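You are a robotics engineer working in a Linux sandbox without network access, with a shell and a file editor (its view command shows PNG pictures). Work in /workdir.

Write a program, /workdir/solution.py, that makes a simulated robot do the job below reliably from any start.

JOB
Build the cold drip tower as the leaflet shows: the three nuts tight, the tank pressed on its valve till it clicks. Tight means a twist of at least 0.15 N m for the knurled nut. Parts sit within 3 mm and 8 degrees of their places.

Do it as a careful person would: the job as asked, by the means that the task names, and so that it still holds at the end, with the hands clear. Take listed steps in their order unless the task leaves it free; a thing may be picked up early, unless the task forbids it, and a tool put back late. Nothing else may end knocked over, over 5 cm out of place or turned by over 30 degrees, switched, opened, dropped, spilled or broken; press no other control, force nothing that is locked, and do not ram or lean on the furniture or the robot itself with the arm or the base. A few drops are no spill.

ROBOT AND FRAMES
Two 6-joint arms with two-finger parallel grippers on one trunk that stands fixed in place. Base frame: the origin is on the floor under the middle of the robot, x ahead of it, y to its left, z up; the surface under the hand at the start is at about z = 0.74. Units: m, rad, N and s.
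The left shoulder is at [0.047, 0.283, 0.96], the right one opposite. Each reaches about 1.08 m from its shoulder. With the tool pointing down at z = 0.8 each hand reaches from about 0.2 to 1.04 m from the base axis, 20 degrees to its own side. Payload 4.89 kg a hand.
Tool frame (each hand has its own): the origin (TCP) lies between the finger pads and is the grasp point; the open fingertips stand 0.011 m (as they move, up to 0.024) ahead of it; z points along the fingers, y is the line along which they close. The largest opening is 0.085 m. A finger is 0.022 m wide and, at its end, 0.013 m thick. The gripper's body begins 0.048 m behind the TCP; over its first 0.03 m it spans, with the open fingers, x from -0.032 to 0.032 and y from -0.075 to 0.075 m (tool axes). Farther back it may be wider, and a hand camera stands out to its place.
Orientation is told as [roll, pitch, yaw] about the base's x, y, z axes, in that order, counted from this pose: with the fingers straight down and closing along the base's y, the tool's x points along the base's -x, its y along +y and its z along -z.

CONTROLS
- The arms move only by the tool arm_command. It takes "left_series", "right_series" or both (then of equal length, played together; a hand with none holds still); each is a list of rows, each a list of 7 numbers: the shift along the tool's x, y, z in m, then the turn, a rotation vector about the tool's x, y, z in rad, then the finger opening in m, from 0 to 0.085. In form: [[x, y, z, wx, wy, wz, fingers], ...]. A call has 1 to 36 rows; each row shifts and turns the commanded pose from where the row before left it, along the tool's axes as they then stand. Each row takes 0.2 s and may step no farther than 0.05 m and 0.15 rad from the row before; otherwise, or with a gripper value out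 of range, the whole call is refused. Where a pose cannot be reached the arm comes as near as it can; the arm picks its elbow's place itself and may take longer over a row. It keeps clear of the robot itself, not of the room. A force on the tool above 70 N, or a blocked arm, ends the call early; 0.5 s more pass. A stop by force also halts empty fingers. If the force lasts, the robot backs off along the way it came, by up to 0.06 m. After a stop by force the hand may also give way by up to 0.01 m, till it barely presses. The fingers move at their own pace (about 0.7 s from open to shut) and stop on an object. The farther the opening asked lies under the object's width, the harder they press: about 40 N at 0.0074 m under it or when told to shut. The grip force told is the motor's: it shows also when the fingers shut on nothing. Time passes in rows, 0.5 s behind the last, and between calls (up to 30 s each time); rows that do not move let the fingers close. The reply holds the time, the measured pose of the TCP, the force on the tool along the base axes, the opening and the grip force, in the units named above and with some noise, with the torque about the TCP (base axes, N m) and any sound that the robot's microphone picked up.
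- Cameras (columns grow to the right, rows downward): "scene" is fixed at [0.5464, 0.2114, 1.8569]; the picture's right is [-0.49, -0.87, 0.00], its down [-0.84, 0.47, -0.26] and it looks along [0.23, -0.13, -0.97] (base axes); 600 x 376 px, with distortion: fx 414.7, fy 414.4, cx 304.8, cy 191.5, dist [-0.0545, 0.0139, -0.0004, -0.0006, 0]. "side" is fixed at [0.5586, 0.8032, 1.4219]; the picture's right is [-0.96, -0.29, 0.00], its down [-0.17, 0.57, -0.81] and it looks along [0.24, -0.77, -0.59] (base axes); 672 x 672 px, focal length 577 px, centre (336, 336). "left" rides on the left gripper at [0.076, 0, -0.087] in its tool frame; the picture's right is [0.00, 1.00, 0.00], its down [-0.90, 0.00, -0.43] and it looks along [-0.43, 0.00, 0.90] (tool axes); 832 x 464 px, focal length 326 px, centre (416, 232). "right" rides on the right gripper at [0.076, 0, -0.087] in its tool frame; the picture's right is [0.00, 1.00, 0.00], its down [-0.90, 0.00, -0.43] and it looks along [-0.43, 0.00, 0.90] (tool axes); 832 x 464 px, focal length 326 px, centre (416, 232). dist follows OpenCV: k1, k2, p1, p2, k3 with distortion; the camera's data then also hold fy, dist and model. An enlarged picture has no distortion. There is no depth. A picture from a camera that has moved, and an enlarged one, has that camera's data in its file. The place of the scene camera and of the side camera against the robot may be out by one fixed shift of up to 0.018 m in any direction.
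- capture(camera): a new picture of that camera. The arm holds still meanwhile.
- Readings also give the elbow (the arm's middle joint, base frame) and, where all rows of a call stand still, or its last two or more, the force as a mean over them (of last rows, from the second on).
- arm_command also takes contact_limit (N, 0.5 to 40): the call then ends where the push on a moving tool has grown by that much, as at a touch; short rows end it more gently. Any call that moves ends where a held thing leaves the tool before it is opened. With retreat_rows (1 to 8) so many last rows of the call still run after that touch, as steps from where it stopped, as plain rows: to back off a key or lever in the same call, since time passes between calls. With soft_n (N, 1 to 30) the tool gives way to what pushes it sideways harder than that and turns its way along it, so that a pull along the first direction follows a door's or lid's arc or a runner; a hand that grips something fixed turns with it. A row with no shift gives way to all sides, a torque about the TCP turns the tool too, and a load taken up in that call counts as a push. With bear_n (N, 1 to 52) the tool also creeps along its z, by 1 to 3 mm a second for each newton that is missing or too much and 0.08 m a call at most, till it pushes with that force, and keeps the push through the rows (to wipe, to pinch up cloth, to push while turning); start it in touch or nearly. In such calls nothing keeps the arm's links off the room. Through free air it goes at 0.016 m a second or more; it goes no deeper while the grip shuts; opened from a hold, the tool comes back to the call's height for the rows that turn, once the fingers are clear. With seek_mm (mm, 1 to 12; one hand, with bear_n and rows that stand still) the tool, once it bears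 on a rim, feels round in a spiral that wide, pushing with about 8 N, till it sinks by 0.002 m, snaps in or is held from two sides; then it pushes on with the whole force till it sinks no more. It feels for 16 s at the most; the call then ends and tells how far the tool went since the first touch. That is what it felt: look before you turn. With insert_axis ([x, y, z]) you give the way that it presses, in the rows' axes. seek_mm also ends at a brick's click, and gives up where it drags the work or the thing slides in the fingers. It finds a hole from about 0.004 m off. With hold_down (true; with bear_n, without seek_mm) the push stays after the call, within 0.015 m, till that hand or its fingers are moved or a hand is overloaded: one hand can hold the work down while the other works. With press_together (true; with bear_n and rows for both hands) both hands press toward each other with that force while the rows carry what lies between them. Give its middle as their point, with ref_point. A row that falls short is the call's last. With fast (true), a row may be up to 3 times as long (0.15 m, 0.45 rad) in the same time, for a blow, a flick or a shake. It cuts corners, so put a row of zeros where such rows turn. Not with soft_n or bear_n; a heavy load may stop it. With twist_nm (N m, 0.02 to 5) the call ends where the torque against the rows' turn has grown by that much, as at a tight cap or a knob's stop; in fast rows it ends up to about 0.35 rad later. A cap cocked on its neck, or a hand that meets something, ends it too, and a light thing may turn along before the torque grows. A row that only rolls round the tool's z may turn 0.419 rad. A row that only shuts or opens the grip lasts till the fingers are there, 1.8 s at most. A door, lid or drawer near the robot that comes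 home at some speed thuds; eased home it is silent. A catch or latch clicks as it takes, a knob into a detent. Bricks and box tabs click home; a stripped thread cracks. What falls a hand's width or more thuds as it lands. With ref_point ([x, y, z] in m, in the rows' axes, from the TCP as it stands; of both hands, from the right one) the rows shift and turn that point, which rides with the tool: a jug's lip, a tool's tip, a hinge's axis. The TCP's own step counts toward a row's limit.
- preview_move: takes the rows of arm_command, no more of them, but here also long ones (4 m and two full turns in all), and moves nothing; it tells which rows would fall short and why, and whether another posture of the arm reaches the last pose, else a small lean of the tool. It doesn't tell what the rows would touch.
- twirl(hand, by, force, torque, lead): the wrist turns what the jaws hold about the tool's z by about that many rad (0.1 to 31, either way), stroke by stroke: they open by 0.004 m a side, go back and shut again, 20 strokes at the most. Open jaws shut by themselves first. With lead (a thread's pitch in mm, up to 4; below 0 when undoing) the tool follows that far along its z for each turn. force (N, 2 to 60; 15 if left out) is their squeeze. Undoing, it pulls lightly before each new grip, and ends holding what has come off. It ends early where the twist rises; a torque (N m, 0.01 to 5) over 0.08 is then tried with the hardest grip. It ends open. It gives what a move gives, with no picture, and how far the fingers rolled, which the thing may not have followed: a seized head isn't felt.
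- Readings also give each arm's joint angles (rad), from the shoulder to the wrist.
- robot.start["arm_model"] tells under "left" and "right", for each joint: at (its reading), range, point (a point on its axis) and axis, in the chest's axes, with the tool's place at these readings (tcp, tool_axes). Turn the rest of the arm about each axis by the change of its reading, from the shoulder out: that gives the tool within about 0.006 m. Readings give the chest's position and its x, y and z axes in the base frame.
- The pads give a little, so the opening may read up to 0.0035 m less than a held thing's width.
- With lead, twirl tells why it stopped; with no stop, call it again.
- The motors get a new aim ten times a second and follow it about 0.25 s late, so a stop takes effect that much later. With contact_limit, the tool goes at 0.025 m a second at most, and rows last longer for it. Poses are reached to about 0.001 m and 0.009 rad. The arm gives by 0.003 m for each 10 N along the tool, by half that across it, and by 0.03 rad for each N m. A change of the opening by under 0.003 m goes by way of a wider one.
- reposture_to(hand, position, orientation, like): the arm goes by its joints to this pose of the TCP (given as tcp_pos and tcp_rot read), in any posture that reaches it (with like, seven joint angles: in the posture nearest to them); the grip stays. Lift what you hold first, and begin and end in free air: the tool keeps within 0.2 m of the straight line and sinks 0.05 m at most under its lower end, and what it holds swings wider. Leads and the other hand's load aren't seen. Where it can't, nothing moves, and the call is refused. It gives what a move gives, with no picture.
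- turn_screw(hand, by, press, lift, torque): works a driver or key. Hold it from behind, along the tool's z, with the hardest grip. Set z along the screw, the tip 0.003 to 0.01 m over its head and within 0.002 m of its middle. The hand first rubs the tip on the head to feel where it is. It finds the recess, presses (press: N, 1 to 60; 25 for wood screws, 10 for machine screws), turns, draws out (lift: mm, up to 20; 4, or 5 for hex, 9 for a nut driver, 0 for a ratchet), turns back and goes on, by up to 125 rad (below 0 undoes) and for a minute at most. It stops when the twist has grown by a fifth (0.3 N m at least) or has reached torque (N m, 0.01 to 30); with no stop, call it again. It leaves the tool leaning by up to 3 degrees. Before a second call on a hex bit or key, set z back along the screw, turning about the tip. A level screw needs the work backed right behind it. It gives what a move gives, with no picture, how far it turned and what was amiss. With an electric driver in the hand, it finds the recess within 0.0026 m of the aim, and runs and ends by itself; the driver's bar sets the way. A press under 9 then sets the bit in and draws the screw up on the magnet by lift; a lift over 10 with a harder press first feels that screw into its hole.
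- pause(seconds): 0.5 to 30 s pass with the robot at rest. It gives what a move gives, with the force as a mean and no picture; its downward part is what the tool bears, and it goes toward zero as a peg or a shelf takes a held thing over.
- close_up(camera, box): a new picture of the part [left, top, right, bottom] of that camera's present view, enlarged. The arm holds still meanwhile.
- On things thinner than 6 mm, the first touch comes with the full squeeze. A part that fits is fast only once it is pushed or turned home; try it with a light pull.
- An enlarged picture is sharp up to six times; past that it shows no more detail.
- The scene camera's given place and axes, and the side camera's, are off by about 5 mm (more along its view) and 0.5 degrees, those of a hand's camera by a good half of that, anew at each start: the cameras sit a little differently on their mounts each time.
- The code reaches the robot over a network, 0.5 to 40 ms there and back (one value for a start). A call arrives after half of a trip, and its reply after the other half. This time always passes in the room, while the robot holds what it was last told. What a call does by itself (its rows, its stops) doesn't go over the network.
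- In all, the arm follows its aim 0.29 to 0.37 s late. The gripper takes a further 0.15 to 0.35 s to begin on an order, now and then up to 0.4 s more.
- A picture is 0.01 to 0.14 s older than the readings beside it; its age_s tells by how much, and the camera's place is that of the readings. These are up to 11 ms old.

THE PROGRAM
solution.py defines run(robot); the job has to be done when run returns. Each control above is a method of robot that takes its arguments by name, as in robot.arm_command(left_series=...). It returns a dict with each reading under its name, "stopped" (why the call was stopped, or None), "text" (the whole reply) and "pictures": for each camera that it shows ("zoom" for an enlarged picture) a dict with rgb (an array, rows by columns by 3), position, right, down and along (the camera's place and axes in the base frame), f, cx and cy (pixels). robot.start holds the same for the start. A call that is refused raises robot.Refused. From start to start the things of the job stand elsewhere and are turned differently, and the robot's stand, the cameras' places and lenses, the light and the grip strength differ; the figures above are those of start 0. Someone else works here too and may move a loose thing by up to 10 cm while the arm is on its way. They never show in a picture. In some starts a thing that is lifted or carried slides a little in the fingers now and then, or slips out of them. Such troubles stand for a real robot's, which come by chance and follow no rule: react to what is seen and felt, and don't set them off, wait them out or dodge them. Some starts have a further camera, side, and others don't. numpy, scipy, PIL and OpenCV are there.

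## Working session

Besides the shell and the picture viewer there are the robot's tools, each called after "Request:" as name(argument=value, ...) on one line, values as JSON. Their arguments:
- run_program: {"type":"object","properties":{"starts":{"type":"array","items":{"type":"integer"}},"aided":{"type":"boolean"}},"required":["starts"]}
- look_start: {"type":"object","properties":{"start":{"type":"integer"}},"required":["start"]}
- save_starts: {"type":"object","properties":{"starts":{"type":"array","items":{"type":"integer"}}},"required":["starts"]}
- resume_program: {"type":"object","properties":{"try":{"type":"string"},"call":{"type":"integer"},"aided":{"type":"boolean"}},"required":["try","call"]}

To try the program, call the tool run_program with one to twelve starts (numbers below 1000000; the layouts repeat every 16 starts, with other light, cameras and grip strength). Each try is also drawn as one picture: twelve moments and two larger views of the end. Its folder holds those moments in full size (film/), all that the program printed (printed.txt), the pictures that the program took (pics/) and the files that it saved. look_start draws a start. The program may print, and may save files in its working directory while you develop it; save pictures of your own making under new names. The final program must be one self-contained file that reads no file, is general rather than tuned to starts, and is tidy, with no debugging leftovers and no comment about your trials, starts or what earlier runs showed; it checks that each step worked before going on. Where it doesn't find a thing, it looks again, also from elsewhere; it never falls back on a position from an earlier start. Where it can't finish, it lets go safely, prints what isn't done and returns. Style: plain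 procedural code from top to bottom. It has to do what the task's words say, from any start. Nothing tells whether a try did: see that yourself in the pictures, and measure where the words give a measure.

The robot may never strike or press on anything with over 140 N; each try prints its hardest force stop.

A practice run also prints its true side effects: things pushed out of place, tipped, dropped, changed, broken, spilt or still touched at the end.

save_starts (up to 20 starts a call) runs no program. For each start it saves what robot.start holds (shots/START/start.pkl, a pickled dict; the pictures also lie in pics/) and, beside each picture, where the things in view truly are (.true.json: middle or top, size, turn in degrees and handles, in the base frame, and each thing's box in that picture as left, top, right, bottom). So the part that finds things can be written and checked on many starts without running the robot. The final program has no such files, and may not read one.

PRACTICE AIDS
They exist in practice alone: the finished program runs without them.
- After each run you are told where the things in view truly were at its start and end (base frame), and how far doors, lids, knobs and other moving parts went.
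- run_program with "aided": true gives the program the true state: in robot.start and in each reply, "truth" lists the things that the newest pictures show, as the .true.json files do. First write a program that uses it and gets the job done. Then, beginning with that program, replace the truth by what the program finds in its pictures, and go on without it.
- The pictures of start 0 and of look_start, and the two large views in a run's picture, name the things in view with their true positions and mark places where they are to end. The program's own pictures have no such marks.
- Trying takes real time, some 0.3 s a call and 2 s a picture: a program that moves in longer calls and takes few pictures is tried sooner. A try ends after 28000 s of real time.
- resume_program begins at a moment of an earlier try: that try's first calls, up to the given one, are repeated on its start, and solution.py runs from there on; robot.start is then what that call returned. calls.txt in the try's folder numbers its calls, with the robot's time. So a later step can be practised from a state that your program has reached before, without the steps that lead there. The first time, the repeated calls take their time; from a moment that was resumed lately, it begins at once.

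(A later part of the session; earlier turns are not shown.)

```bash
cd /workdir; ls dev; wc -l dev/p*.py; cat dev/p0_head.py dev/p1_shapes.py dev/p2_fit.py
```

```text
cal.pkl
cal.py
cal2.pkl
dbg.py
e1.py
e10.py
e11.py
e12.py
e13.py
e14.py
e2.py
e3.py
e4.py
e5.py
e6.py
e7.py
e8.py
e9.py
ed.py
lg.sh
lib0.py
lib1.py
lib2.py
meas.py
meas2.py
mk.sh
mont.py
p0_head.py
p1_shapes.py
p2_fit.py
p3_arm.py
p4_look.py
p4b_find.py
p5_grasp.py
p6_survey.py
p7_handle.py
p8_steps.py
rs0.py
showlog.sh
sl.sh
t1.py
t10.py
t11.py
t12.py
t13.py
t14.py
t15.py
t16.py
t17.py
t18.py
t19.py
t2.py
t20.py
t21.py
t22.py
t23.py
t24.py
t25.py
t3.py
t4.py
t5.py
t6.py
t7.py
t8.py
t9.py
tools.py
util.py
x1.py
x2.py
   63 dev/p0_head.py
  121 dev/p1_shapes.py
  162 dev/p2_fit.py
  260 dev/p3_arm.py
   80 dev/p4_look.py
  144 dev/p4b_find.py
  139 dev/p5_grasp.py
  146 dev/p6_survey.py
  313 dev/p7_handle.py
  148 dev/p8_steps.py
 1576 total
"""Builds the cold drip tower in the order of its leaflet, with both arms and both hand cameras."""
from types import SimpleNamespace

import cv2
import numpy as np
from scipy import ndimage
from scipy.spatial.distance import cdist
from scipy.spatial.transform import Rotation

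MM = 0.001
EYE = np.eye(3)
UP = EYE[2]
TABLE = 0.74
SIDE = {'left': 1, 'right': -1}
OTHER = {'left': 'right', 'right': 'left'}


# ---------------------------------------------------------------- poses: (position, rotation matrix)

def turn(vector):
    return Rotation.from_rotvec(vector).as_matrix()


def turn_of(matrix):
    return Rotation.from_matrix(matrix).as_rotvec()


def unit(v):
    return v / np.maximum(np.linalg.norm(v, axis=-1, keepdims=True), 1e-12)


def upright(x, y, z, yaw=0.0):
    return np.array([x, y, z], float), turn(UP * yaw)


def chain(a, b):
    return a[0] + a[1] @ b[0], a[1] @ b[1]


def inverse(a):
    return -a[1].T @ a[0], a[1].T


def shifted(pose, by):
    return pose[0] + by, pose[1]


def placed(pose, points):
    return np.asarray(points) @ pose[1].T + pose[0]


def yaw_of(pose):
    return np.arctan2(pose[1][1, 0], pose[1][0, 0])


def lean_of(pose):
    return np.arccos(np.clip(pose[1][2, 2], -1, 1))


def wrap(angle, period=2 * np.pi):
    return (angle + period / 2) % period - period / 2


# ---------------------------------------------------------------- the parts, as stacks of prisms (sizes in mm)

SOLID, HOLE = 0, 1


def slab(half_x, half_y, corner, z0, z1, at=(0, 0), kind=SOLID):
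    return (kind,) + tuple(v * MM for v in (at[0], at[1], half_x, half_y, corner, z0, z1))


def disc(radius, z0, z1, at=(0, 0), kind=SOLID):
    return slab(radius, radius, radius, z0, z1, at, kind)


POSTS = [(0, 56.1), (-52.2, -20), (52.2, -20)]
SHAPES = {
    'base': [slab(75, 67.5, 14, 2, 20, (0, 15.5)), disc(35.1, 20, 26.2), disc(30.9, 20, 26.2, kind=HOLE)]
    + [slab(4.9, 4.9, 0.3, 20, 32.6, at) for at in POSTS] + [slab(3.5, 3.5, 0.3, 34, 34, at) for at in POSTS],
    'carafe': [disc(29, 0, 76), disc(29.1, 52, 68), disc(26, 4, 76, kind=HOLE)],
    'dark leg': [disc(10, 0, 100), slab(5, 5, 0.3, 100, 122.6), slab(3.7, 3.7, 0.3, 124, 124)],
    'dark deck': [slab(69, 56, 11, 0, 10, (0, 17.1)), disc(23.55, 0, 10, kind=HOLE)]
    + [slab(5.5, 5.5, 0.2, 0, 10, at, HOLE) for at in POSTS],
    'cup': [disc(22.9, 0.5, 66), disc(28, 24.3, 29.3), disc(20.2, 4, 66, kind=HOLE)],
    'sieve': [disc(18.8, 0, 3.1), disc(2, 3.1, 41.7), disc(6, 41.7, 53.5)],
    'plate': [disc(18.8, 0, 5.6), disc(24.6, 5.6, 8.4), disc(6.9, 8.4, 22.2)],
    'pale leg': [disc(10, 0, 85), disc(2.9, 85, 105.5), disc(2, 107, 107)],
    'pale deck': [slab(69, 56, 11, 0, 10, (0, 17.1)), disc(8.3, 0, 10, kind=HOLE)]
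    + [disc(3.8, 0, 10, at, HOLE) for at in POSTS],
    'nut': [disc(8.3, 0, 5.8), disc(12, 5.8, 16), disc(3.6, 16, 16, kind=HOLE)],
    'valve': [disc(2, 0, 0), disc(7.7, 5, 20.4), disc(15.9, 20.4, 31.8), disc(6.9, 31.8, 41.4)],
    'tank': [disc(19, 0, 14), disc(29, 14, 78.5), disc(26, 17, 78.5, kind=HOLE)],
    'lid': [disc(24, 0, 5.8), disc(29.7, 5.8, 8.7), disc(6.9, 8.7, 22.5)],
}
ANGULAR = ('base', 'dark deck', 'pale deck', 'dark leg')


def prism_distance(prism, points):
    """Signed distance from points to one prism, in the frame of its part."""
    _, x, y, half_x, half_y, corner, z0, z1 = prism
    dx = np.abs(points[..., 0] - x) - (half_x - corner)
    dy = np.abs(points[..., 1] - y) - (half_y - corner)
    side = np.hypot(np.maximum(dx, 0), np.maximum(dy, 0)) + np.minimum(np.maximum(dx, dy), 0) - corner
    end = np.maximum(z0 - points[..., 2], points[..., 2] - z1)
    return np.hypot(np.maximum(side, 0), np.maximum(end, 0)) + np.minimum(np.maximum(side, end), 0)


def perimeter(prism):
    _, x, y, half_x, half_y, corner, _, _ = prism
    angle = (np.arange(97) + 0.5) * np.pi / 48
    way = np.stack([np.cos(angle), np.sin(angle)], 1)
    return np.sign(way) * [half_x - corner, half_y - corner] + corner * way + [x, y]


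def outline(prism):
    """Evenly spaced points round a prism, and the tangents there."""
    line = perimeter(prism)
    along = np.concatenate([[0], np.cumsum(np.linalg.norm(np.diff(line, axis=0), axis=1))])
    count = int(along[-1] / np.clip(along[-1] / 60, 1.5 * MM, 4 * MM))
    at = (np.arange(count) + 0.5) * along[-1] / count
    ahead, behind = (np.stack([np.interp(at + step, along, line[:, k]) for k in (0, 1)], 1) for step in (0.3 * MM, -0.3 * MM))
    return (ahead + behind) / 2, unit(ahead - behind)


def model_edges(shape, eye):
    """Points and tangents on the rims of a shape and on its side outlines as seen from the eye."""
    points, tangents = [], []
    for prism in shape:
        kind, x, y, _, _, _, z0, z1 = prism
        rim, way = outline(prism)
        for z in {z0, z1}:
            points.append(np.column_stack([rim, np.full(len(rim), z)]))
            tangents.append(np.column_stack([way, np.zeros(len(rim))]))
        if kind != HOLE and z1 - z0 > 3 * MM and prism_distance(prism, np.array([eye[0], eye[1], z0 + MM])) > 5 * MM:
            line = perimeter(prism)
            bearing = wrap(np.arctan2(line[:, 1] - eye[1], line[:, 0] - eye[0]) - np.arctan2(y - eye[1], x - eye[0]))
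            heights = np.arange(z0 + MM, z1 - 0.5 * MM, np.clip((z1 - z0) / 12, MM, 3 * MM))
            for corner in line[[bearing.argmin(), bearing.argmax()]]:
                points.append(np.column_stack([np.tile(corner, (len(heights), 1)), heights]))
                tangents.append(np.tile(UP, (len(heights), 1)))
    return np.vstack(points), np.vstack(tangents)


def bounds(shape):
    """A box round a shape."""
    return (SOLID, 0, 0, max(abs(p[1]) + p[3] for p in shape), max(abs(p[2]) + p[4] for p in shape), 0,
            min(p[6] for p in shape), max(p[7] for p in shape))


def middle_of(thing):
    return UP * bounds(thing.shape)[7] / 2


def resting(thing, lean, yaw):
    """The pose of a part that rests with this lean on a floor through the origin."""
    height = max(prism[3] * np.sin(lean) - z * np.cos(lean) for prism in thing.shape for z in prism[6:])
    return UP * height, turn(UP * yaw) @ turn([0, lean, 0])


def box_crossing(prism, points, rays):
    """At what shares of their lengths the rays from the points enter and leave the box round a prism."""
    _, x, y, half_x, half_y, _, z0, z1 = prism
    ends = (np.array([[[x - half_x, y - half_y, z0]], [[x + half_x, y + half_y, z1]]]) - points) / (rays + 1e-12)
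    return np.maximum(ends.min(0).max(1), 0.003), np.minimum(ends.max(0).min(1), 1)


def hidden(points, eye, shape, pose):
    """Which of the points the shape hides from the eye."""
    points, eye = placed(inverse(pose), points), placed(inverse(pose), eye)
    rays, result = eye - points, np.zeros(len(points), bool)
    if np.less(*box_crossing(bounds(shape), points, rays)).any():
        for k, prism in enumerate(shape):
            enter, leave = box_crossing(prism, points, rays)
            through = (enter < leave) & ~result
            if prism[0] == SOLID and through.any():
                samples = points[through, None] + rays[through, None] * np.linspace(enter[through], leave[through], 12).T[..., None]
                inside = prism_distance(prism, samples) < -0.1 * MM
                for hole in shape[k:]:
                    if hole[0] == HOLE:
                        inside &= prism_distance(hole, samples) > 0.1 * MM
                result[through] = inside.any(1)
    return result

# ---------------------------------------------------------------- fitting a shape to the edges in pictures

PROFILE = np.linspace(-1, 1, 61)


def on_mount(pose, error):
    """A camera's pose, corrected for how it sits on its mount."""
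    return chain(pose, (error[:3], turn(error[3:])))


def project(picture, points):
    local = placed(inverse(picture['camera']), points)
    pixels = local[..., :2] / np.maximum(local[..., 2:], 1e-3) * picture['f'] + [picture['cx'] - 0.5, picture['cy'] - 0.5]
    return pixels.astype(np.float32)


def in_view(picture, points, blockers):
    height, width = picture['image'].shape[:2]
    pixels = project(picture, points)
    seen = ((pixels > 4) & (pixels < [width - 5, height - 5])).all(1)
    for shape, pose in blockers:
        if seen.any():
            seen[seen] = ~hidden(points[seen], picture['camera'][0], shape, pose)
    return seen


def sample(image, pixels):
    return cv2.remap(image, pixels[..., 0], pixels[..., 1], cv2.INTER_LINEAR, borderMode=cv2.BORDER_REPLICATE)


def visible_edges(picture, shape, pose, others):
    """The shape's edge points that this picture shows, with their tangents, in the shape's frame."""
    eye = picture['camera'][0]
    points, tangents = model_edges(shape, placed(inverse(pose), eye))
    seen = in_view(picture, placed(pose, points), [(shape, pose)] + list(others) + picture['hands'])
    seen &= np.linalg.norm(np.cross(unit(placed(pose, points) - eye), tangents @ pose[1].T), axis=1) > 0.2
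    return points[seen], tangents[seen]


def edge_profiles(picture, edges, pose, span):
    """For each edge point: its place, its normal across the view, and the edge strength along that normal."""
    points, tangents = placed(pose, edges[0]), edges[1] @ pose[1].T
    rays = points - picture['camera'][0]
    normals = unit(np.cross(rays, tangents))
    pixel = np.linalg.norm(rays, axis=1).mean() / picture['f']
    centre = project(picture, points)
    across = (project(picture, points + normals * MM) - centre)[:, None] / MM
    along = unit(project(picture, points + tangents * MM) - centre)[:, None]
    line = centre[:, None] + across * (PROFILE * span).astype(np.float32)[:, None]
    half = across * np.float32(max(0.8 * pixel, span / 40))
    stride = np.float32(np.clip(0.5 * MM / pixel, 0.8, 2))
    one, two = (sum(sample(picture['image'], line + sign * half + along * (k * stride)) for k in (-1, 0, 1)) / 3 + 10
                for sign in (1, -1))
    change = (one - two) / ndimage.uniform_filter1d(one + two, 1 + 2 * int(200 * pixel / span), axis=1)
    grey = change.mean(2)
    strength = np.sqrt(grey ** 2 + 4 * ((change - grey[..., None]) ** 2).sum(2))
    return points, normals, strength / (strength + 0.06)


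def edge_offsets(strength, span, width):
    """The offset of the best edge near each model point, and how much it counts."""
    peak = (strength[:, 1:-1] >= strength[:, :-2]) & (strength[:, 1:-1] > strength[:, 2:])
    worth = peak * np.maximum(strength[:, 1:-1] - 0.2, 0) * np.exp(-0.5 * (PROFILE[1:-1] * span / width) ** 2)
    best, rows = worth.argmax(1) + 1, np.arange(len(strength))
    before, at, after = (strength[rows, best + k] for k in (-1, 0, 1))
    part = np.clip(0.5 * (before - after) / np.minimum(before - 2 * at + after, -1e-6), -1, 1)
    return (PROFILE[best] + part * (PROFILE[1] - PROFILE[0])) * span, worth.max(1)


def pixel_size(picture, point):
    return np.linalg.norm(point - picture['camera'][0]) / picture['f']


def fit(pictures, shape, pose, spread, others=(), axes=EYE, pivot=None):
    """Moves a shape onto its edges in the pictures.

    spread gives how far it may be off: three shifts and three turns along the given axes, the turns about the pivot.
    The result holds the pose, the share of the edge points that found an edge (quality), and the edges found (marks).
    """
    random = np.random.default_rng(0)
    pivot = pose[0] if pivot is None else pivot
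    spread = np.asarray(spread, float)
    basis = (np.kron(np.eye(2), axes) * spread)[:, spread > 0]
    state = np.zeros(basis.shape[1])

    def moved():
        step = basis @ state
        return pivot + step[:3] + turn(step[3:]) @ (pose[0] - pivot), turn(step[3:]) @ pose[1]

    def measure(span):
        parts = [edge_profiles(picture, edges, moved(), span) for picture, edges in views]
        points, normals, strength = (np.concatenate(column) for column in zip(*parts))
        return points, normals, np.hstack([normals, np.cross(points - pivot - basis[:3] @ state, normals)]) @ basis, strength

    def find_views():
        found = [(picture, visible_edges(picture, shape, moved(), others)) for picture in pictures]
        return [view for view in found if len(view[1][0]) > 8]

    views = find_views()
    if not views:
        return SimpleNamespace(pose=pose, quality=0.0, marks=[])
    fine = max(1.5 * np.mean([pixel_size(picture, pose[0]) for picture, _ in views]), 0.3 * MM)
    doubt, scale = np.percentile(np.linalg.norm(measure(fine)[2], axis=1), 90), 1.0
    while doubt * scale > 0.7 * fine:
        span = 2.5 * doubt * scale + 2 * fine
        _, _, slopes, strength = measure(span)
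        strength = strength - ndimage.uniform_filter1d(strength, 21, axis=1)
        rows = np.arange(0, len(slopes), 1 + len(slopes) // 500)[:, None]
        slopes = (slopes[rows[:, 0]] * 30 / span).astype(np.float32)
        trials = random.normal(size=(500 * min(len(state) - 1, 3) + 300, len(state))) * scale
        trials[0] = 0
        for blur in (2.5, 1.8, 1.2, 0.8):
            smooth = ndimage.gaussian_filter1d(strength, blur, axis=1)
            index = np.clip((slopes @ trials.T.astype(np.float32) + 30.5).astype(np.int32), 0, 60)
            score = smooth[rows, index].mean(0) - 0.002 * ((state + trials) ** 2).sum(1)
            elite = trials[np.argsort(-score)[:20]]
            trials = np.vstack([elite, np.repeat(elite, 15, 0) + random.normal(size=(300, len(state))) * scale * blur / 10])
        state = state + elite[0]
        scale *= 0.35
    views = find_views() or views
    for width in (1.5 * fine, fine, 0.7 * fine, 0.7 * fine):
        points, normals, slopes, strength = measure(3 * fine)
        offsets, weights = edge_offsets(strength, 3 * fine, width)
        weighted = slopes.T * weights / fine ** 2
        state = state + np.linalg.solve(weighted @ slopes + np.eye(len(state)), weighted @ offsets - state)
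    marks, first = [], 0
    for picture, (own_points, tangents) in views:
        part, camera = slice(first, first + len(tangents)), inverse(picture['camera'])
        planes = unit(np.cross(placed(camera, points[part] + normals[part] * offsets[part, None]), tangents @ (camera[1] @ moved()[1]).T))
        marks.append((picture, own_points, planes, weights[part]))
        first += len(tangents)
    return SimpleNamespace(pose=moved(), quality=((weights > 0.05) & (np.abs(offsets) < 0.7 * fine)).mean(), marks=marks)


def adjust(fits, spreads, mount_spread):
    """Makes the fits of several things agree in all pictures, by small moves of the things and of both cameras' mounts.

    The fits get their new poses. Returns each mount's correction.
    """
    spread = np.concatenate([mount_spread, mount_spread] + list(spreads)) + 1e-7
    state = np.zeros(len(spread))
    for loose in (30, 10, 4, 2, 1, 1):
        matrix, vector = np.diag(spread ** -2.0), -state / spread ** 2
        for k, found in enumerate(fits):
            step = state[12 + 6 * k:18 + 6 * k]
            for picture, own_points, planes, weights in found.marks:
                first = 6 * (picture['hand'] == 'right')
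                camera = on_mount(picture['camera'], state[first:first + 6])
                arms = own_points @ (turn(step[3:]) @ found.pose[1]).T
                local, normals = placed(inverse(camera), arms + found.pose[0] + step[:3]), planes @ camera[1].T
                slopes = np.hstack([-planes, -np.cross(local, planes), normals, np.cross(arms, normals)])
                errors, pixel = (local * planes).sum(1), pixel_size(picture, found.pose[0])
                trust = weights / (1 + (errors / (loose * pixel)) ** 2) / (1 + weights.sum() / 30) / (pixel ** 2 / 4 + (0.15 * MM) ** 2)
                index = np.r_[first:first + 6, 12 + 6 * k:18 + 6 * k]
                matrix[np.ix_(index, index)] += slopes.T * trust @ slopes
                vector[index] -= slopes.T @ (trust * errors)
        state += np.linalg.solve(matrix, vector)
    for found, step in zip(fits, state[12:].reshape(-1, 6)):
        found.pose = found.pose[0] + step[:3], turn(step[3:]) @ found.pose[1]
    return {'left': state[:6], 'right': state[6:12]}
```

```bash
cd /workdir; cat dev/p3_arm.py dev/p4_look.py dev/p4b_find.py
```

```text
# ---------------------------------------------------------------- reach and clearance

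FINGERS_DOWN = np.diag([-1.0, 1.0, -1.0])
CAMERA = np.array([0.0767, 0, -0.0863]), Rotation.from_matrix([[0, -0.9027, -0.4304], [1, 0, 0], [0, -0.4304, 0.9027]]).as_matrix()
OPEN = 0.085
UPPER_ARM, FOREARM, LONGEST = 0.425, 0.392, 0.813


def fingertip(gap):
    """How far the fingertips stand ahead of the TCP at this opening."""
    return np.sqrt(0.05715 ** 2 - (gap / 2 - 0.0059) ** 2) - 0.033


def hand_balls(gap):
    """Balls (x, y, z, radius) in the tool frame that fill the gripper and its camera."""
    y, z = gap / 2 / MM, fingertip(gap) / MM
    half = [(x, y + 3.5, z - back, 4) for x in (-8, 0, 8) for back in (3, 10, 18, 26, 34)]
    half += [(x, y + 8.5, z - back, 5) for x in (-5, 5) for back in (12, 22, 32)]
    half += [(0, y + 8, z - 47, 14), (0, y + 24, z - 50, 12), (0, y / 2 + 10, z / 2 - 62, 18), (0, 12, -65, 19), (0, 28, -88, 21)]
    half += [(x, 68, -back, 9) for x in (-7, 7) for back in (41, 55, 70, 85)]
    body = [(82, 0, -98, 23), (50, 0, -117, 13), (-44, 0, -101, 27)] + [(0, 0, -back, 41) for back in (128, 165, 205, 242, 268)]
    return np.array(half + [(x, -y, z, r) for x, y, z, r in half] + body) * MM


def shape_balls(shape):
    """Small balls spread over a shape."""
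    points = []
    for prism in shape:
        kind, x, y, half_x, _, _, z0, z1 = prism
        if kind != HOLE:
            rim = outline(prism)[0]
            rim = rim[::len(rim) // int(np.clip(half_x / 0.003, 4, 22))]
            rim = np.vstack([rim, (rim[::2] + [x, y]) / 2, [[x, y]]]) if half_x > 0.03 else rim
            points += [np.column_stack([rim, np.full(len(rim), z)]) for z in np.linspace(z0, z1, 2 + int((z1 - z0) / 0.03))]
    points = np.vstack(points)
    return np.column_stack([points, np.zeros(len(points))])


def arm_axes(hand, tips, ways):
    """For TCP places and tool directions: the shoulder, the wrist, the normal of the arm's plane, and the wrist's middle link."""
    shoulder = np.array([0.06, 0.42 * SIDE[hand], 0.96])
    wrist = tips - 0.242 * ways
    out = wrist - shoulder
    bearing = np.arctan2(out[:, 1], out[:, 0]) + SIDE[hand] * np.arcsin(np.minimum(0.134 / np.hypot(out[:, 0], out[:, 1]), 1))
    across = np.column_stack([-np.sin(bearing), np.cos(bearing), np.zeros(len(out))])
    return shoulder, wrist, across, unit(np.cross(ways, across))


def postures_of(hand, poses):
    """Poses as rows of place, tool direction and roll of the last joint; such rows can be blended."""
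    tips, frames = np.array([p for p, _ in poses]), np.array([r for _, r in poses])
    link = arm_axes(hand, tips, frames[:, :, 2])[3]
    roll = np.arctan2((link * frames[:, :, 1]).sum(1), -(link * frames[:, :, 0]).sum(1))
    return np.column_stack([tips, frames[:, :, 2], roll])


def frames_of(hand, postures):
    ways, roll = unit(postures[:, 3:6]), postures[:, 6:]
    link = arm_axes(hand, postures[:, :3], ways)[3]
    x = -np.cos(roll) * link - np.sin(roll) * np.cross(ways, link)
    return np.stack([x, np.cross(ways, x), ways], 2)


def body_balls(hand, postures, balls):
    """Centres and radii of the balls of hand and arm in each posture, and how far within reach each posture is."""
    frames = frames_of(hand, postures)
    shoulder, wrist, across, link = arm_axes(hand, postures[:, :3], frames[:, :, 2])
    outward, bend = across * SIDE[hand], wrist - 0.1 * link
    end = bend + 0.134 * outward
    length = np.linalg.norm(end - shoulder, axis=1, keepdims=True)
    cosine = np.clip((UPPER_ARM ** 2 + length ** 2 - FOREARM ** 2) / (2 * UPPER_ARM * length), -1, 1)
    elbow = shoulder + UPPER_ARM * (cosine * (end - shoulder) + np.sqrt(1 - cosine ** 2) * np.cross(end - shoulder, across)) / length
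    arm = [wrist - 0.05 * link, bend, bend - 0.025 * link, bend + 0.05 * outward, bend + 0.1 * outward, end + 0.025 * outward]
    arm += [end + (elbow - end) * k / 7 for k in range(8)] + [elbow - 0.138 * outward]
    centres = np.concatenate([postures[:, None, :3] + balls[:, :3] @ frames.transpose(0, 2, 1), np.stack(arm, 1)], 1)
    radii = np.concatenate([balls[:, 3], [0.045, 0.047, 0.053, 0.056, 0.06, 0.06] + [0.07] * 9])
    spare = np.min([LONGEST - length[:, 0], length[:, 0] - 0.3, 0.2 * (2.9 - np.abs(postures[:, 6])),
                    0.2 * (0.9 - np.abs((frames[:, :, 2] * across).sum(1)))], 0)
    return centres, radii, spare


def parts_distance(job, points, skip=()):
    """The distance from points to all parts that stand about but those to skip, up to 0.14 m."""
    distance = np.full(points.shape[:-1], 0.14)
    for thing in job.things:
        if thing.pose is not None and not thing.hand and all(thing is not other for other in skip):
            local = placed(inverse(thing.pose), points)
            near = prism_distance(bounds(thing.shape), local) < distance
            if near.any():
                own = np.min([prism_distance(prism, local[near]) for prism in thing.shape if prism[0] != HOLE], 0)
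                distance[near] = np.minimum(distance[near], own)
    return distance


def room_distance(job, points, skip=()):
    """The distance from points to the table, the wall, the leaning leaflet and the parts."""
    x, y, z = np.moveaxis(points, -1, 0)
    leaflet = np.maximum(0.85 * (job.leaflet - x) + 0.52 * (z - TABLE), 0.05 - y)
    return np.min([np.maximum(z - TABLE, 0.57 - x), 1.24 - x, leaflet, parts_distance(job, points, skip)], 0)


def loaded_balls(job, hand):
    """The balls of a hand as it is now, with what it holds."""
    balls = [hand_balls(max(job.reply[hand + '_finger_gap'], job.gap[hand]))]
    for thing in job.things:
        if thing.hand == hand:
            load = shape_balls(thing.shape)
            balls.append(np.column_stack([placed(thing.grasp, load[:, :3]), load[:, 3]]))
    return np.vstack(balls)


def arm_now(job, hand):
    centres, radii, _ = body_balls(hand, postures_of(hand, [job.aim[hand]]), loaded_balls(job, hand))
    return centres[0], radii


def clearance(job, hand, postures, balls, skip=(), other=None):
    """For each posture: the room left round hand and arm, and the reach to spare. other holds the other arm's balls."""
    centres, radii, spare = body_balls(hand, postures, balls)
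    room = np.full(len(postures), -1.0)
    good = spare > -0.01
    if good.any():
        room[good] = (room_distance(job, centres[good], skip) - radii).min(1)
    if good.any() and other is not None:
        mine, theirs = radii > 0.008, other[1] > 0.008
        apart = cdist(centres[good][:, mine].reshape(-1, 3), other[0][theirs]) - other[1][theirs]
        room[good] = np.minimum(room[good], (apart.min(1).reshape(good.sum(), -1) - radii[mine]).min(1) - 0.03)
    return room, spare


def blend(corners, stride=0.02):
    """Postures at even steps along the straight pieces between corner postures."""
    pieces = [corners[:1]]
    for a, b in zip(corners, corners[1:]):
        pieces.append(np.linspace(a, b, 2 + int(travel_length(b - a) / stride))[1:])
    return np.vstack(pieces)


def travel_length(step):
    return np.maximum(np.linalg.norm(step[..., :3], axis=-1), 0.4 * np.linalg.norm(step[..., 3:], axis=-1))


def vias_near(end, far, size, random):
    """Postures above and round one end of a way, some of them turned towards its other end."""
    vias = end + (far - end) * random.random((40, 1)) ** 3 * 0.5
    vias[:, :3] += size * random.random((40, 1)) * (UP + random.random((40, 1)) * random.normal([-0.5, 0, -0.5], [0.8, 0.8, 0.4], (40, 3)))
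    vias[:, 3] += 2 * size * random.random(40) ** 3
    vias[:, 3:6] = unit(vias[:, 3:6])
    return vias


def find_path(job, hand, goal):
    """The corner postures of a short way to the goal that stays within reach and well clear of everything, or None.

    A part that is carried stays over the table.
    """
    random = np.random.default_rng(0)
    ends, balls, other = postures_of(hand, [job.aim[hand], goal]), loaded_balls(job, hand), arm_now(job, OTHER[hand])
    end_room, end_spare = clearance(job, hand, ends, balls, other=other)
    nearest = min(0.66, ends[:, 0].min()) if any(thing.hand == hand for thing in job.things) else 0

    def is_free(start, stop):
        postures = blend(np.array([start, stop]))
        away = np.linalg.norm(postures[:, None, :3] - ends[:, :3], axis=2)
        needed = np.minimum(margin, (end_room - MM + 0.25 * np.maximum(away - 0.02, 0)).min(1))
        return (stop[0] >= nearest and (body_balls(hand, postures, balls[:1])[2] >= min(0, end_spare.min() - MM)).all()
                and (clearance(job, hand, postures, balls, other=other)[0] >= needed).all())

    if end_room[1] < -MM:
        return None
    for margin, size in ((0.035, 0.15), (0.025, 0.25), (0.014, 0.3), (0.005, 0.3)):
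        if is_free(*ends):
            return ends
        firsts, lasts = ([end] + [via for via in vias_near(end, far, size, random) if is_free(end, via)] for end, far in (ends, ends[::-1]))
        paths = np.array([[ends[0], first, last, ends[1]] for first in firsts for last in lasts])
        order = np.argsort(travel_length(np.diff(paths, axis=1)).sum(1))
        for corners in paths[order[np.unique(np.geomspace(1, len(order), 60).astype(int)) - 1]]:
            if is_free(*corners[1:3]):
                return corners
    return None


# ---------------------------------------------------------------- moving the arms

def tool_pose(job, hand):
    """The measured pose of a TCP."""
    return np.array(job.reply[hand + '_tcp_pos']), Rotation.from_euler('xyz', job.reply[hand + '_tcp_rot']).as_matrix() @ FINGERS_DOWN


def take_reply(job, hand, reply, resync=False):
    """Keeps the readings; after a call that didn't run as given, the commanded pose is the measured one."""
    job.reply = reply
    now = tool_pose(job, hand)
    astray = np.linalg.norm(now[0] - job.aim[hand][0]) > 0.008 or np.linalg.norm(turn_of(now[1].T @ job.aim[hand][1])) > 0.03
    if resync or astray or reply['stopped'] or 'short by' in reply['text']:
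        job.aim[hand] = now
    for thing in job.things:
        if thing.hand == hand:
            thing.pose = chain(now, thing.grasp)
            if 'snap' in reply['text'] or 'click' in reply['text']:
                job.clicked.add(thing.name)


def follow(job, hand, poses, rest=0, **options):
    """Runs through the poses, one a row, and then rests for some rows. Returns why it was stopped, or None."""
    poses = list(poses) + [poses[-1]] * rest
    for first in range(0, len(poses), 36):
        rows = []
        for pose in poses[first:first + 36]:
            shift, rotation = chain(inverse(job.aim[hand]), pose)
            rows.append([float(v) for v in (*shift, *turn_of(rotation), job.gap[hand])])
            job.aim[hand] = pose
        take_reply(job, hand, job.robot.arm_command(**{hand + '_series': rows}, **options))
        if job.reply['stopped'] or job.aim[hand] is not pose:
            return job.reply['stopped'] or 'the arm fell short'
    return None


def straight(job, hand, goal, stride=0.02, **options):
    """Moves the TCP to a pose on a straight line."""
    start = job.aim[hand]
    shift, spin = goal[0] - start[0], turn_of(start[1].T @ goal[1])
    count = 1 + int(max(np.linalg.norm(shift) / stride, np.linalg.norm(spin) / min(10 * stride, 0.14)))
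    return follow(job, hand, [(start[0] + shift * k, start[1] @ turn(spin * k)) for k in np.arange(1, count + 1) / count], **options)


def travel(job, hand, goal, rest=2):
    """Moves the TCP to a pose round all that is in the way. Tells whether it got there."""
    corners = find_path(job, hand, goal)
    if corners is None:
        return False
    postures = blend(corners, 0.03 if any(thing.hand == hand for thing in job.things) else 0.045)
    poses = list(zip(postures[:, :3], frames_of(hand, postures)))
    rows = []
    for a, b in zip(poses, poses[1:]):
        spin = turn_of(a[1].T @ b[1])
        count = 1 + int(np.linalg.norm(spin) / 0.145)
        rows += [(a[0] + (b[0] - a[0]) * k, a[1] @ turn(spin * k)) for k in np.arange(1, count + 1) / count]
    return follow(job, hand, rows, rest) is None


def settle(job, hand, goal, point=np.zeros(3)):
    """Brings a point of the tool's frame as near to its goal as the motors' small steps allow."""
    for allowed in np.linspace(0.4, 0.8, 7) * MM:
        now = tool_pose(job, hand)
        error, spin = placed(goal, point) - placed(now, point), turn_of(goal[1] @ now[1].T)
        spin *= np.abs(spin) > 12 * allowed
        if np.linalg.norm(error * [1, 1, 0.3]) < allowed and not spin.any():
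            return
        frame = turn(0.75 * spin) @ job.aim[hand][1]
        straight(job, hand, (placed(job.aim[hand], point) + 0.8 * error - frame @ point, frame), rest=1)


def grip(job, hand, gap):
    """Sets the opening and returns what it then reads."""
    job.gap[hand] = float(np.clip(gap, 0, OPEN))
    follow(job, hand, [job.aim[hand]])
    return job.reply[hand + '_finger_gap']


# ---------------------------------------------------------------- taking pictures

WIDTH, HEIGHT, FOCAL = 832, 464, 326.4


def hand_shape(gap):
    """The gripper as prisms in the tool frame, to tell what it hides."""
    y, z = gap / 2 / MM, fingertip(gap) / MM
    shape = [slab(19, 40, 1, -90, -47), disc(39, -290, -90)]
    for side in (1, -1):
        shape += [slab(12, 7.5, 1, z - 38, z + 1, (0, side * (y + 6.3))), slab(19, 17, 1, z - 62, z - 38, (0, side * (y + 14))),
                  slab(19, y / 2 + 3, 1, -70, z - 52, (0, side * (y / 2 + 10))), slab(15, 9, 1, -90, -31, (0, side * 68))]
    return shape


def picture_of(job, hand, reply):
    """The picture in a reply, with the pose of its camera and of both grippers."""
    data = reply['pictures'].get('zoom') or reply['pictures'][hand]
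    frame = Rotation.from_matrix(np.column_stack([data['right'], data['down'], data['along']])).as_matrix()
    return {'camera': on_mount((np.array(data['position']), frame), job.mount[hand]), 'f': data['f'], 'cx': data['cx'], 'cy': data['cy'],
            'hand': hand, 'tool': tool_pose(job, hand), 'image': cv2.GaussianBlur(data['rgb'].astype(np.float32), (0, 0), 0.7),
            'hands': [(hand_shape(job.reply[name + '_finger_gap']), tool_pose(job, name)) for name in SIDE]}


def capture(job, hand):
    return picture_of(job, hand, job.robot.capture(camera=hand))


def look(job, hand, points, border=0.008):
    """An enlarged picture from a hand's camera that takes in these points and a border round them."""
    local = placed(inverse(chain(tool_pose(job, hand), CAMERA)), points)
    size = np.array([WIDTH, HEIGHT])
    pixels = np.clip(local[:, :2] / np.maximum(local[:, 2:], 0.02) * FOCAL + size / 2, 0, size)
    box = size * np.clip(((np.ptp(pixels, axis=0) + 2 * border * FOCAL / max(local[:, 2].mean(), 0.05)) / size).max(), 1 / 6, 1)
    corner = np.clip((pixels.min(0) + pixels.max(0) - box) / 2, 0, size - box)
    return picture_of(job, hand, job.robot.close_up(camera=hand, box=[int(v) for v in (*corner, *(corner + box))]))


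def points_of(thing, pose=None):
    return placed(pose or thing.pose, shape_balls(thing.shape)[:, :3])


def viewpoints(point, elevations, distances):
    """Tool poses whose camera sees the point from all round."""
    poses = []
    for heading in np.radians(np.arange(-150, 151, 12)):
        for elevation in np.radians(elevations):
            sight = np.array([np.cos(heading) * np.cos(elevation), np.sin(heading) * np.cos(elevation), -np.sin(elevation)])
            for aside in (0.3, 0.6):
                frame = tool_frame(heading, np.pi / 2 - elevation - aside)
                poses += [(point - sight * distance - frame @ CAMERA[0], frame) for distance in distances]
    return poses


def watch(job, hand, point, elevations, distances, wish, skip=(), other=None):
    """Brings a hand's camera to where it sees the point freely. wish rates the directions from which it may look."""
    other = other or arm_now(job, OTHER[hand])
    poses = [job.aim[hand]] + viewpoints(point, elevations, distances)
    postures = postures_of(hand, poses)
    room, spare = clearance(job, hand, postures, hand_balls(OPEN), other=other)
    cameras = [chain(pose, CAMERA) for pose in poses]
    back = np.array([camera[0] for camera in cameras]) - point
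    ray = point + unit(back)[:, None] * np.linspace(0.025, 0.25, 16)[:, None]
    free = np.minimum(room_distance(job, ray, skip).min(1),
                      (cdist(ray.reshape(-1, 3), other[0]) - other[1]).min(1).reshape(len(ray), -1).min(1))
    cost = 2 * np.clip(1 - free / 0.012, 0, 2) - wish(unit(back)) + np.linalg.norm(back, axis=1) + 0.3 * np.clip(1 - room / 0.05, 0, 1)
    cost += 0.5 * travel_length(postures - postures[0]) + 0.25 * (np.arange(len(poses)) > 0)
    cost[(room < 0.022) | (spare < 0.005)] = np.inf
    local = placed(inverse(cameras[0]), point)
    elevation = np.degrees(np.arcsin(unit(back[0])[2]))
    if (np.abs(local[:2]) > np.array([0.4, 0.38]) * local[2]).any() or not min(elevations) - 6 < elevation < max(elevations) + 8 \
            or not 0.8 * min(distances) < local[2] < 1.15 * max(distances):
        cost[0] = np.inf
    job.gap[hand] = OPEN
    for k in np.argsort(cost)[:3]:
        if np.isfinite(cost[k]) and (k == 0 or travel(job, hand, poses[k])):
            return True
    return False


# ---------------------------------------------------------------- finding the parts

# the prisms of a part that show its colour, and that colour against the table's: log red/green, log blue/green, log brightness
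COLOURS = {
    'base': ([0], (-0.17, -0.11, -0.25)),
    'dark deck': ([0], (0.35, -0.27, -0.7)),
    'pale deck': ([0], (0.22, -0.42, -0.2)),
    'dark leg': ([0], (0.4, -0.35, -1.3)),
    'pale leg': ([0], (0.26, -0.5, -0.55)),
    'cup': ([0], (0.53, -1.1, -1.05)),
    'carafe': ([1], (-0.6, -0.8, -0.7)),
    'tank': ([1], (-0.33, 0.22, -0.75)),
    'lid': ([1], (0.36, -0.29, -0.85)),
    'valve': ([2, 3], (0.23, -0.95, -0.5)),
    'nut': ([1], (0.24, -0.9, -0.45)),
    'plate': ([1], (0, 0, 0.2)),
    'sieve': ([0, 2], (0, 0, -0.1)),
}
# the leans in which a part that has fallen over comes to rest
LYING = {'carafe': (90,), 'tank': (90,), 'cup': (97, 80), 'sieve': (104,), 'dark leg': (90,), 'pale leg': (90,),
         'nut': (90, 180), 'valve': (90, 64)}
TRAY_COLOUR = (-0.14, 0.17, -0.55)
SURE, SEEN = 0.68, 0.55  # the quality that a fit needs in a search, and where the part is expected
CELL = 0.004
GRID = np.stack(np.meshgrid(np.arange(0.604, 1.2, CELL), np.arange(-0.58, 0.58, CELL), TABLE, indexing='ij'), -1)[:, :, 0]


def log_colours(rgb):
    red, green, blue = np.moveaxis(np.log(rgb + 6), -1, 0)
    return np.stack([red - green, blue - green, green], -1)


def table_colour(pictures):
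    """The colour that a camera gives the table, which is the brightest large thing in its wide pictures."""
    points = GRID[:100:4, ::4].reshape(-1, 3)
    colours = np.vstack([log_colours(sample(p['image'], project(p, points[in_view(p, points, [])])[None])[0]) for p in pictures])
    return np.median(colours[colours[:, 2] > np.percentile(colours[:, 2], 60)], 0)


def likeness(job, picture, colour):
    """How well each pixel matches a colour, from 0 to 1."""
    if 'colours' not in picture:
        picture['colours'] = log_colours(picture['image']) - job.white[picture['hand']]
    spread = 0.045 + 0.16 * np.hypot(colour[0], colour[1])
    off = (picture['colours'] - np.float32(colour)) / np.float32([spread, spread, 0.8])
    return np.exp(-0.5 * (off ** 2).sum(2))


def roughness(picture):
    light = np.log(picture['image'][..., 1] + 10)
    return np.clip(cv2.GaussianBlur(np.abs(light - cv2.GaussianBlur(light, (0, 0), 2)), (0, 0), 1.5) / 0.03, 0, 1)


def masked(picture, values, blockers):
    """Two layers: the values of a picture's pixels where none of the blockers shows, and 1 there; elsewhere both are 0."""
    mask = np.ones(picture['image'].shape[:2], np.uint8)
    for shape, pose in blockers + picture['hands']:
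        for prism in shape:
            rim = perimeter(prism)[::4]
            points = placed(pose, np.column_stack([np.tile(rim, (2, 1)), np.repeat(prism[6:], len(rim))]))
            points = points[placed(inverse(picture['camera']), points)[:, 2] > 0.02]
            if prism[0] != HOLE and len(points) > 2:
                cv2.fillConvexPoly(mask, cv2.convexHull(project(picture, points).astype(np.int32)), 0)
    mask = cv2.erode(mask, np.ones((5, 5), np.uint8))
    return np.dstack([values * mask, mask]).astype(np.float32)


def mean_over_views(pictures, maps, points):
    """For each group of points: the mean of the masked maps at their pixels. It counts less where little is seen."""
    total = 0
    for picture, layers in zip(pictures, maps):
        pixels = project(picture, points.reshape(-1, *points.shape[-2:]))
        total = total + np.vstack([cv2.remap(layers, part[..., 0], part[..., 1], cv2.INTER_LINEAR).mean(1)
                                   for part in np.array_split(pixels, 1 + len(pixels) // 30000)])
    return (total[:, 0] / (total[:, 1] + 0.25)).reshape(points.shape[:-2])


def blockers_of(job, but=()):
    return [(thing.shape, thing.pose) for thing in job.things if thing.pose is not None and all(thing is not other for other in but)]


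def resting_poses(thing, lean):
    """The poses in which a part can rest with this lean on the table or on a tray, relative to its spot on the table."""
    yaws = np.radians(np.arange(0, 360, 12)) if thing.name in ANGULAR[:3] or 0 < lean < 180 else [0]
    return [shifted(resting(thing, np.radians(lean), yaw), z * UP) for z in ((0.003, 0.021) if 'deck' in thing.name else (0.002,)) for yaw in yaws]


def colour_points(thing):
    """Points of a part that show its colour."""
    prisms, points = COLOURS[thing.name][0], []
    for prism in (thing.shape[k] for k in prisms):
        rim = outline(prism)[0]
        rim = rim[np.linspace(0, len(rim), 24 // len(prisms), endpoint=False).astype(int)] - prism[1:3]
        inset = 1 if thing.name in ('carafe', 'plate') else max(0.7, 1 - 0.006 / prism[3])
        points.append(np.column_stack([rim * inset + prism[1:3], np.resize(np.linspace(*prism[6:], 11)[1::2], len(rim))]))
    return np.vstack(points)


def candidates(job, pictures, thing, rests, allowed):
    """The poses in which the part's colour points fall best on its colour, with their scores, the best first."""
    points = colour_points(thing)
    maps = [likeness(job, picture, COLOURS[thing.name][1]) for picture in pictures]
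    if thing.name in ('plate', 'sieve'):
        maps = [values ** 0.125 * roughness(picture) for values, picture in zip(maps, pictures)]
    maps = [masked(picture, values, blockers_of(job, [thing])) for picture, values in zip(pictures, maps)]
    middle, reach = points.mean(0), np.ptp(points[:, :2], axis=0).max() / 2
    rough = mean_over_views(pictures, maps, GRID[:, :, None] + placed(rests[0], middle)[2] * UP)
    rough = ndimage.uniform_filter(rough, 1 + 2 * int(reach / CELL + 0.5)) * allowed
    spots = GRID.reshape(-1, 3)[np.argsort(-rough, axis=None)[:300 if len(rests) > 1 else 2000]]
    rests = [shifted(rest, -(rest[1] @ middle) * [1, 1, 0]) for rest in rests]
    scores = mean_over_views(pictures, maps, spots[:, None] + np.array([placed(rest, points) for rest in rests])[:, None])
    found = []
    for k, spot in zip(*np.unravel_index(np.argsort(-scores, axis=None)[:3000], scores.shape)):
        if len(found) < 8 and scores[k, spot] > 0.05 and all(
                np.linalg.norm(spots[spot] - spots[other]) > max(reach, 0.015) or np.trace(rests[k][1].T @ rests[j][1]) < 2.4
                for j, other in found):
            found.append((k, spot))
    return [(scores[k, spot], shifted(rests[k], spots[spot])) for k, spot in found]


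def refit(job, pictures, thing, pose, shift, lean, spin):
    """Fits a part that is about at this pose. A round part keeps its turn."""
    spread = [shift, shift, shift, lean, lean, spin * (thing.name in ANGULAR)]
    return fit(pictures, thing.shape, pose, spread, blockers_of(job, [thing]), pose[1], pose[0] + pose[1] @ middle_of(thing))


def find(job, pictures, thing, allowed, leans=(0,), close=()):
    """The best fit of a part that rests with one of these leans in the allowed cells. It is fitted in the close pictures, if any."""
    allowed = allowed & (parts_distance(job, GRID + 0.015 * UP, [thing]) > 0.004)
    best, worth = SimpleNamespace(quality=0), 0
    for lean in leans:
        for score, pose in candidates(job, pictures, thing, resting_poses(thing, lean), allowed):
            if score > worth:
                found = refit(job, close or pictures, thing, pose, *((4 * MM, 0.15, 0.07) if 0 < lean < 180 else (3 * MM, 0.02, 0.07)))
                if found.quality ** 2 * score > worth:
                    best, worth = found, found.quality ** 2 * score
    if worth:
        spins = (0, -0.52, 0.52) if thing.name == 'dark leg' else (0,)
        again = max((refit(job, close or pictures, thing, chain(best.pose, upright(0, 0, 0, spin)), 2 * MM, 0.03, 0.02 + 0.3 * max(spins))
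                     for spin in spins), key=lambda one: one.quality)
        best = again if again.quality > best.quality - 0.02 else best
    return best
```

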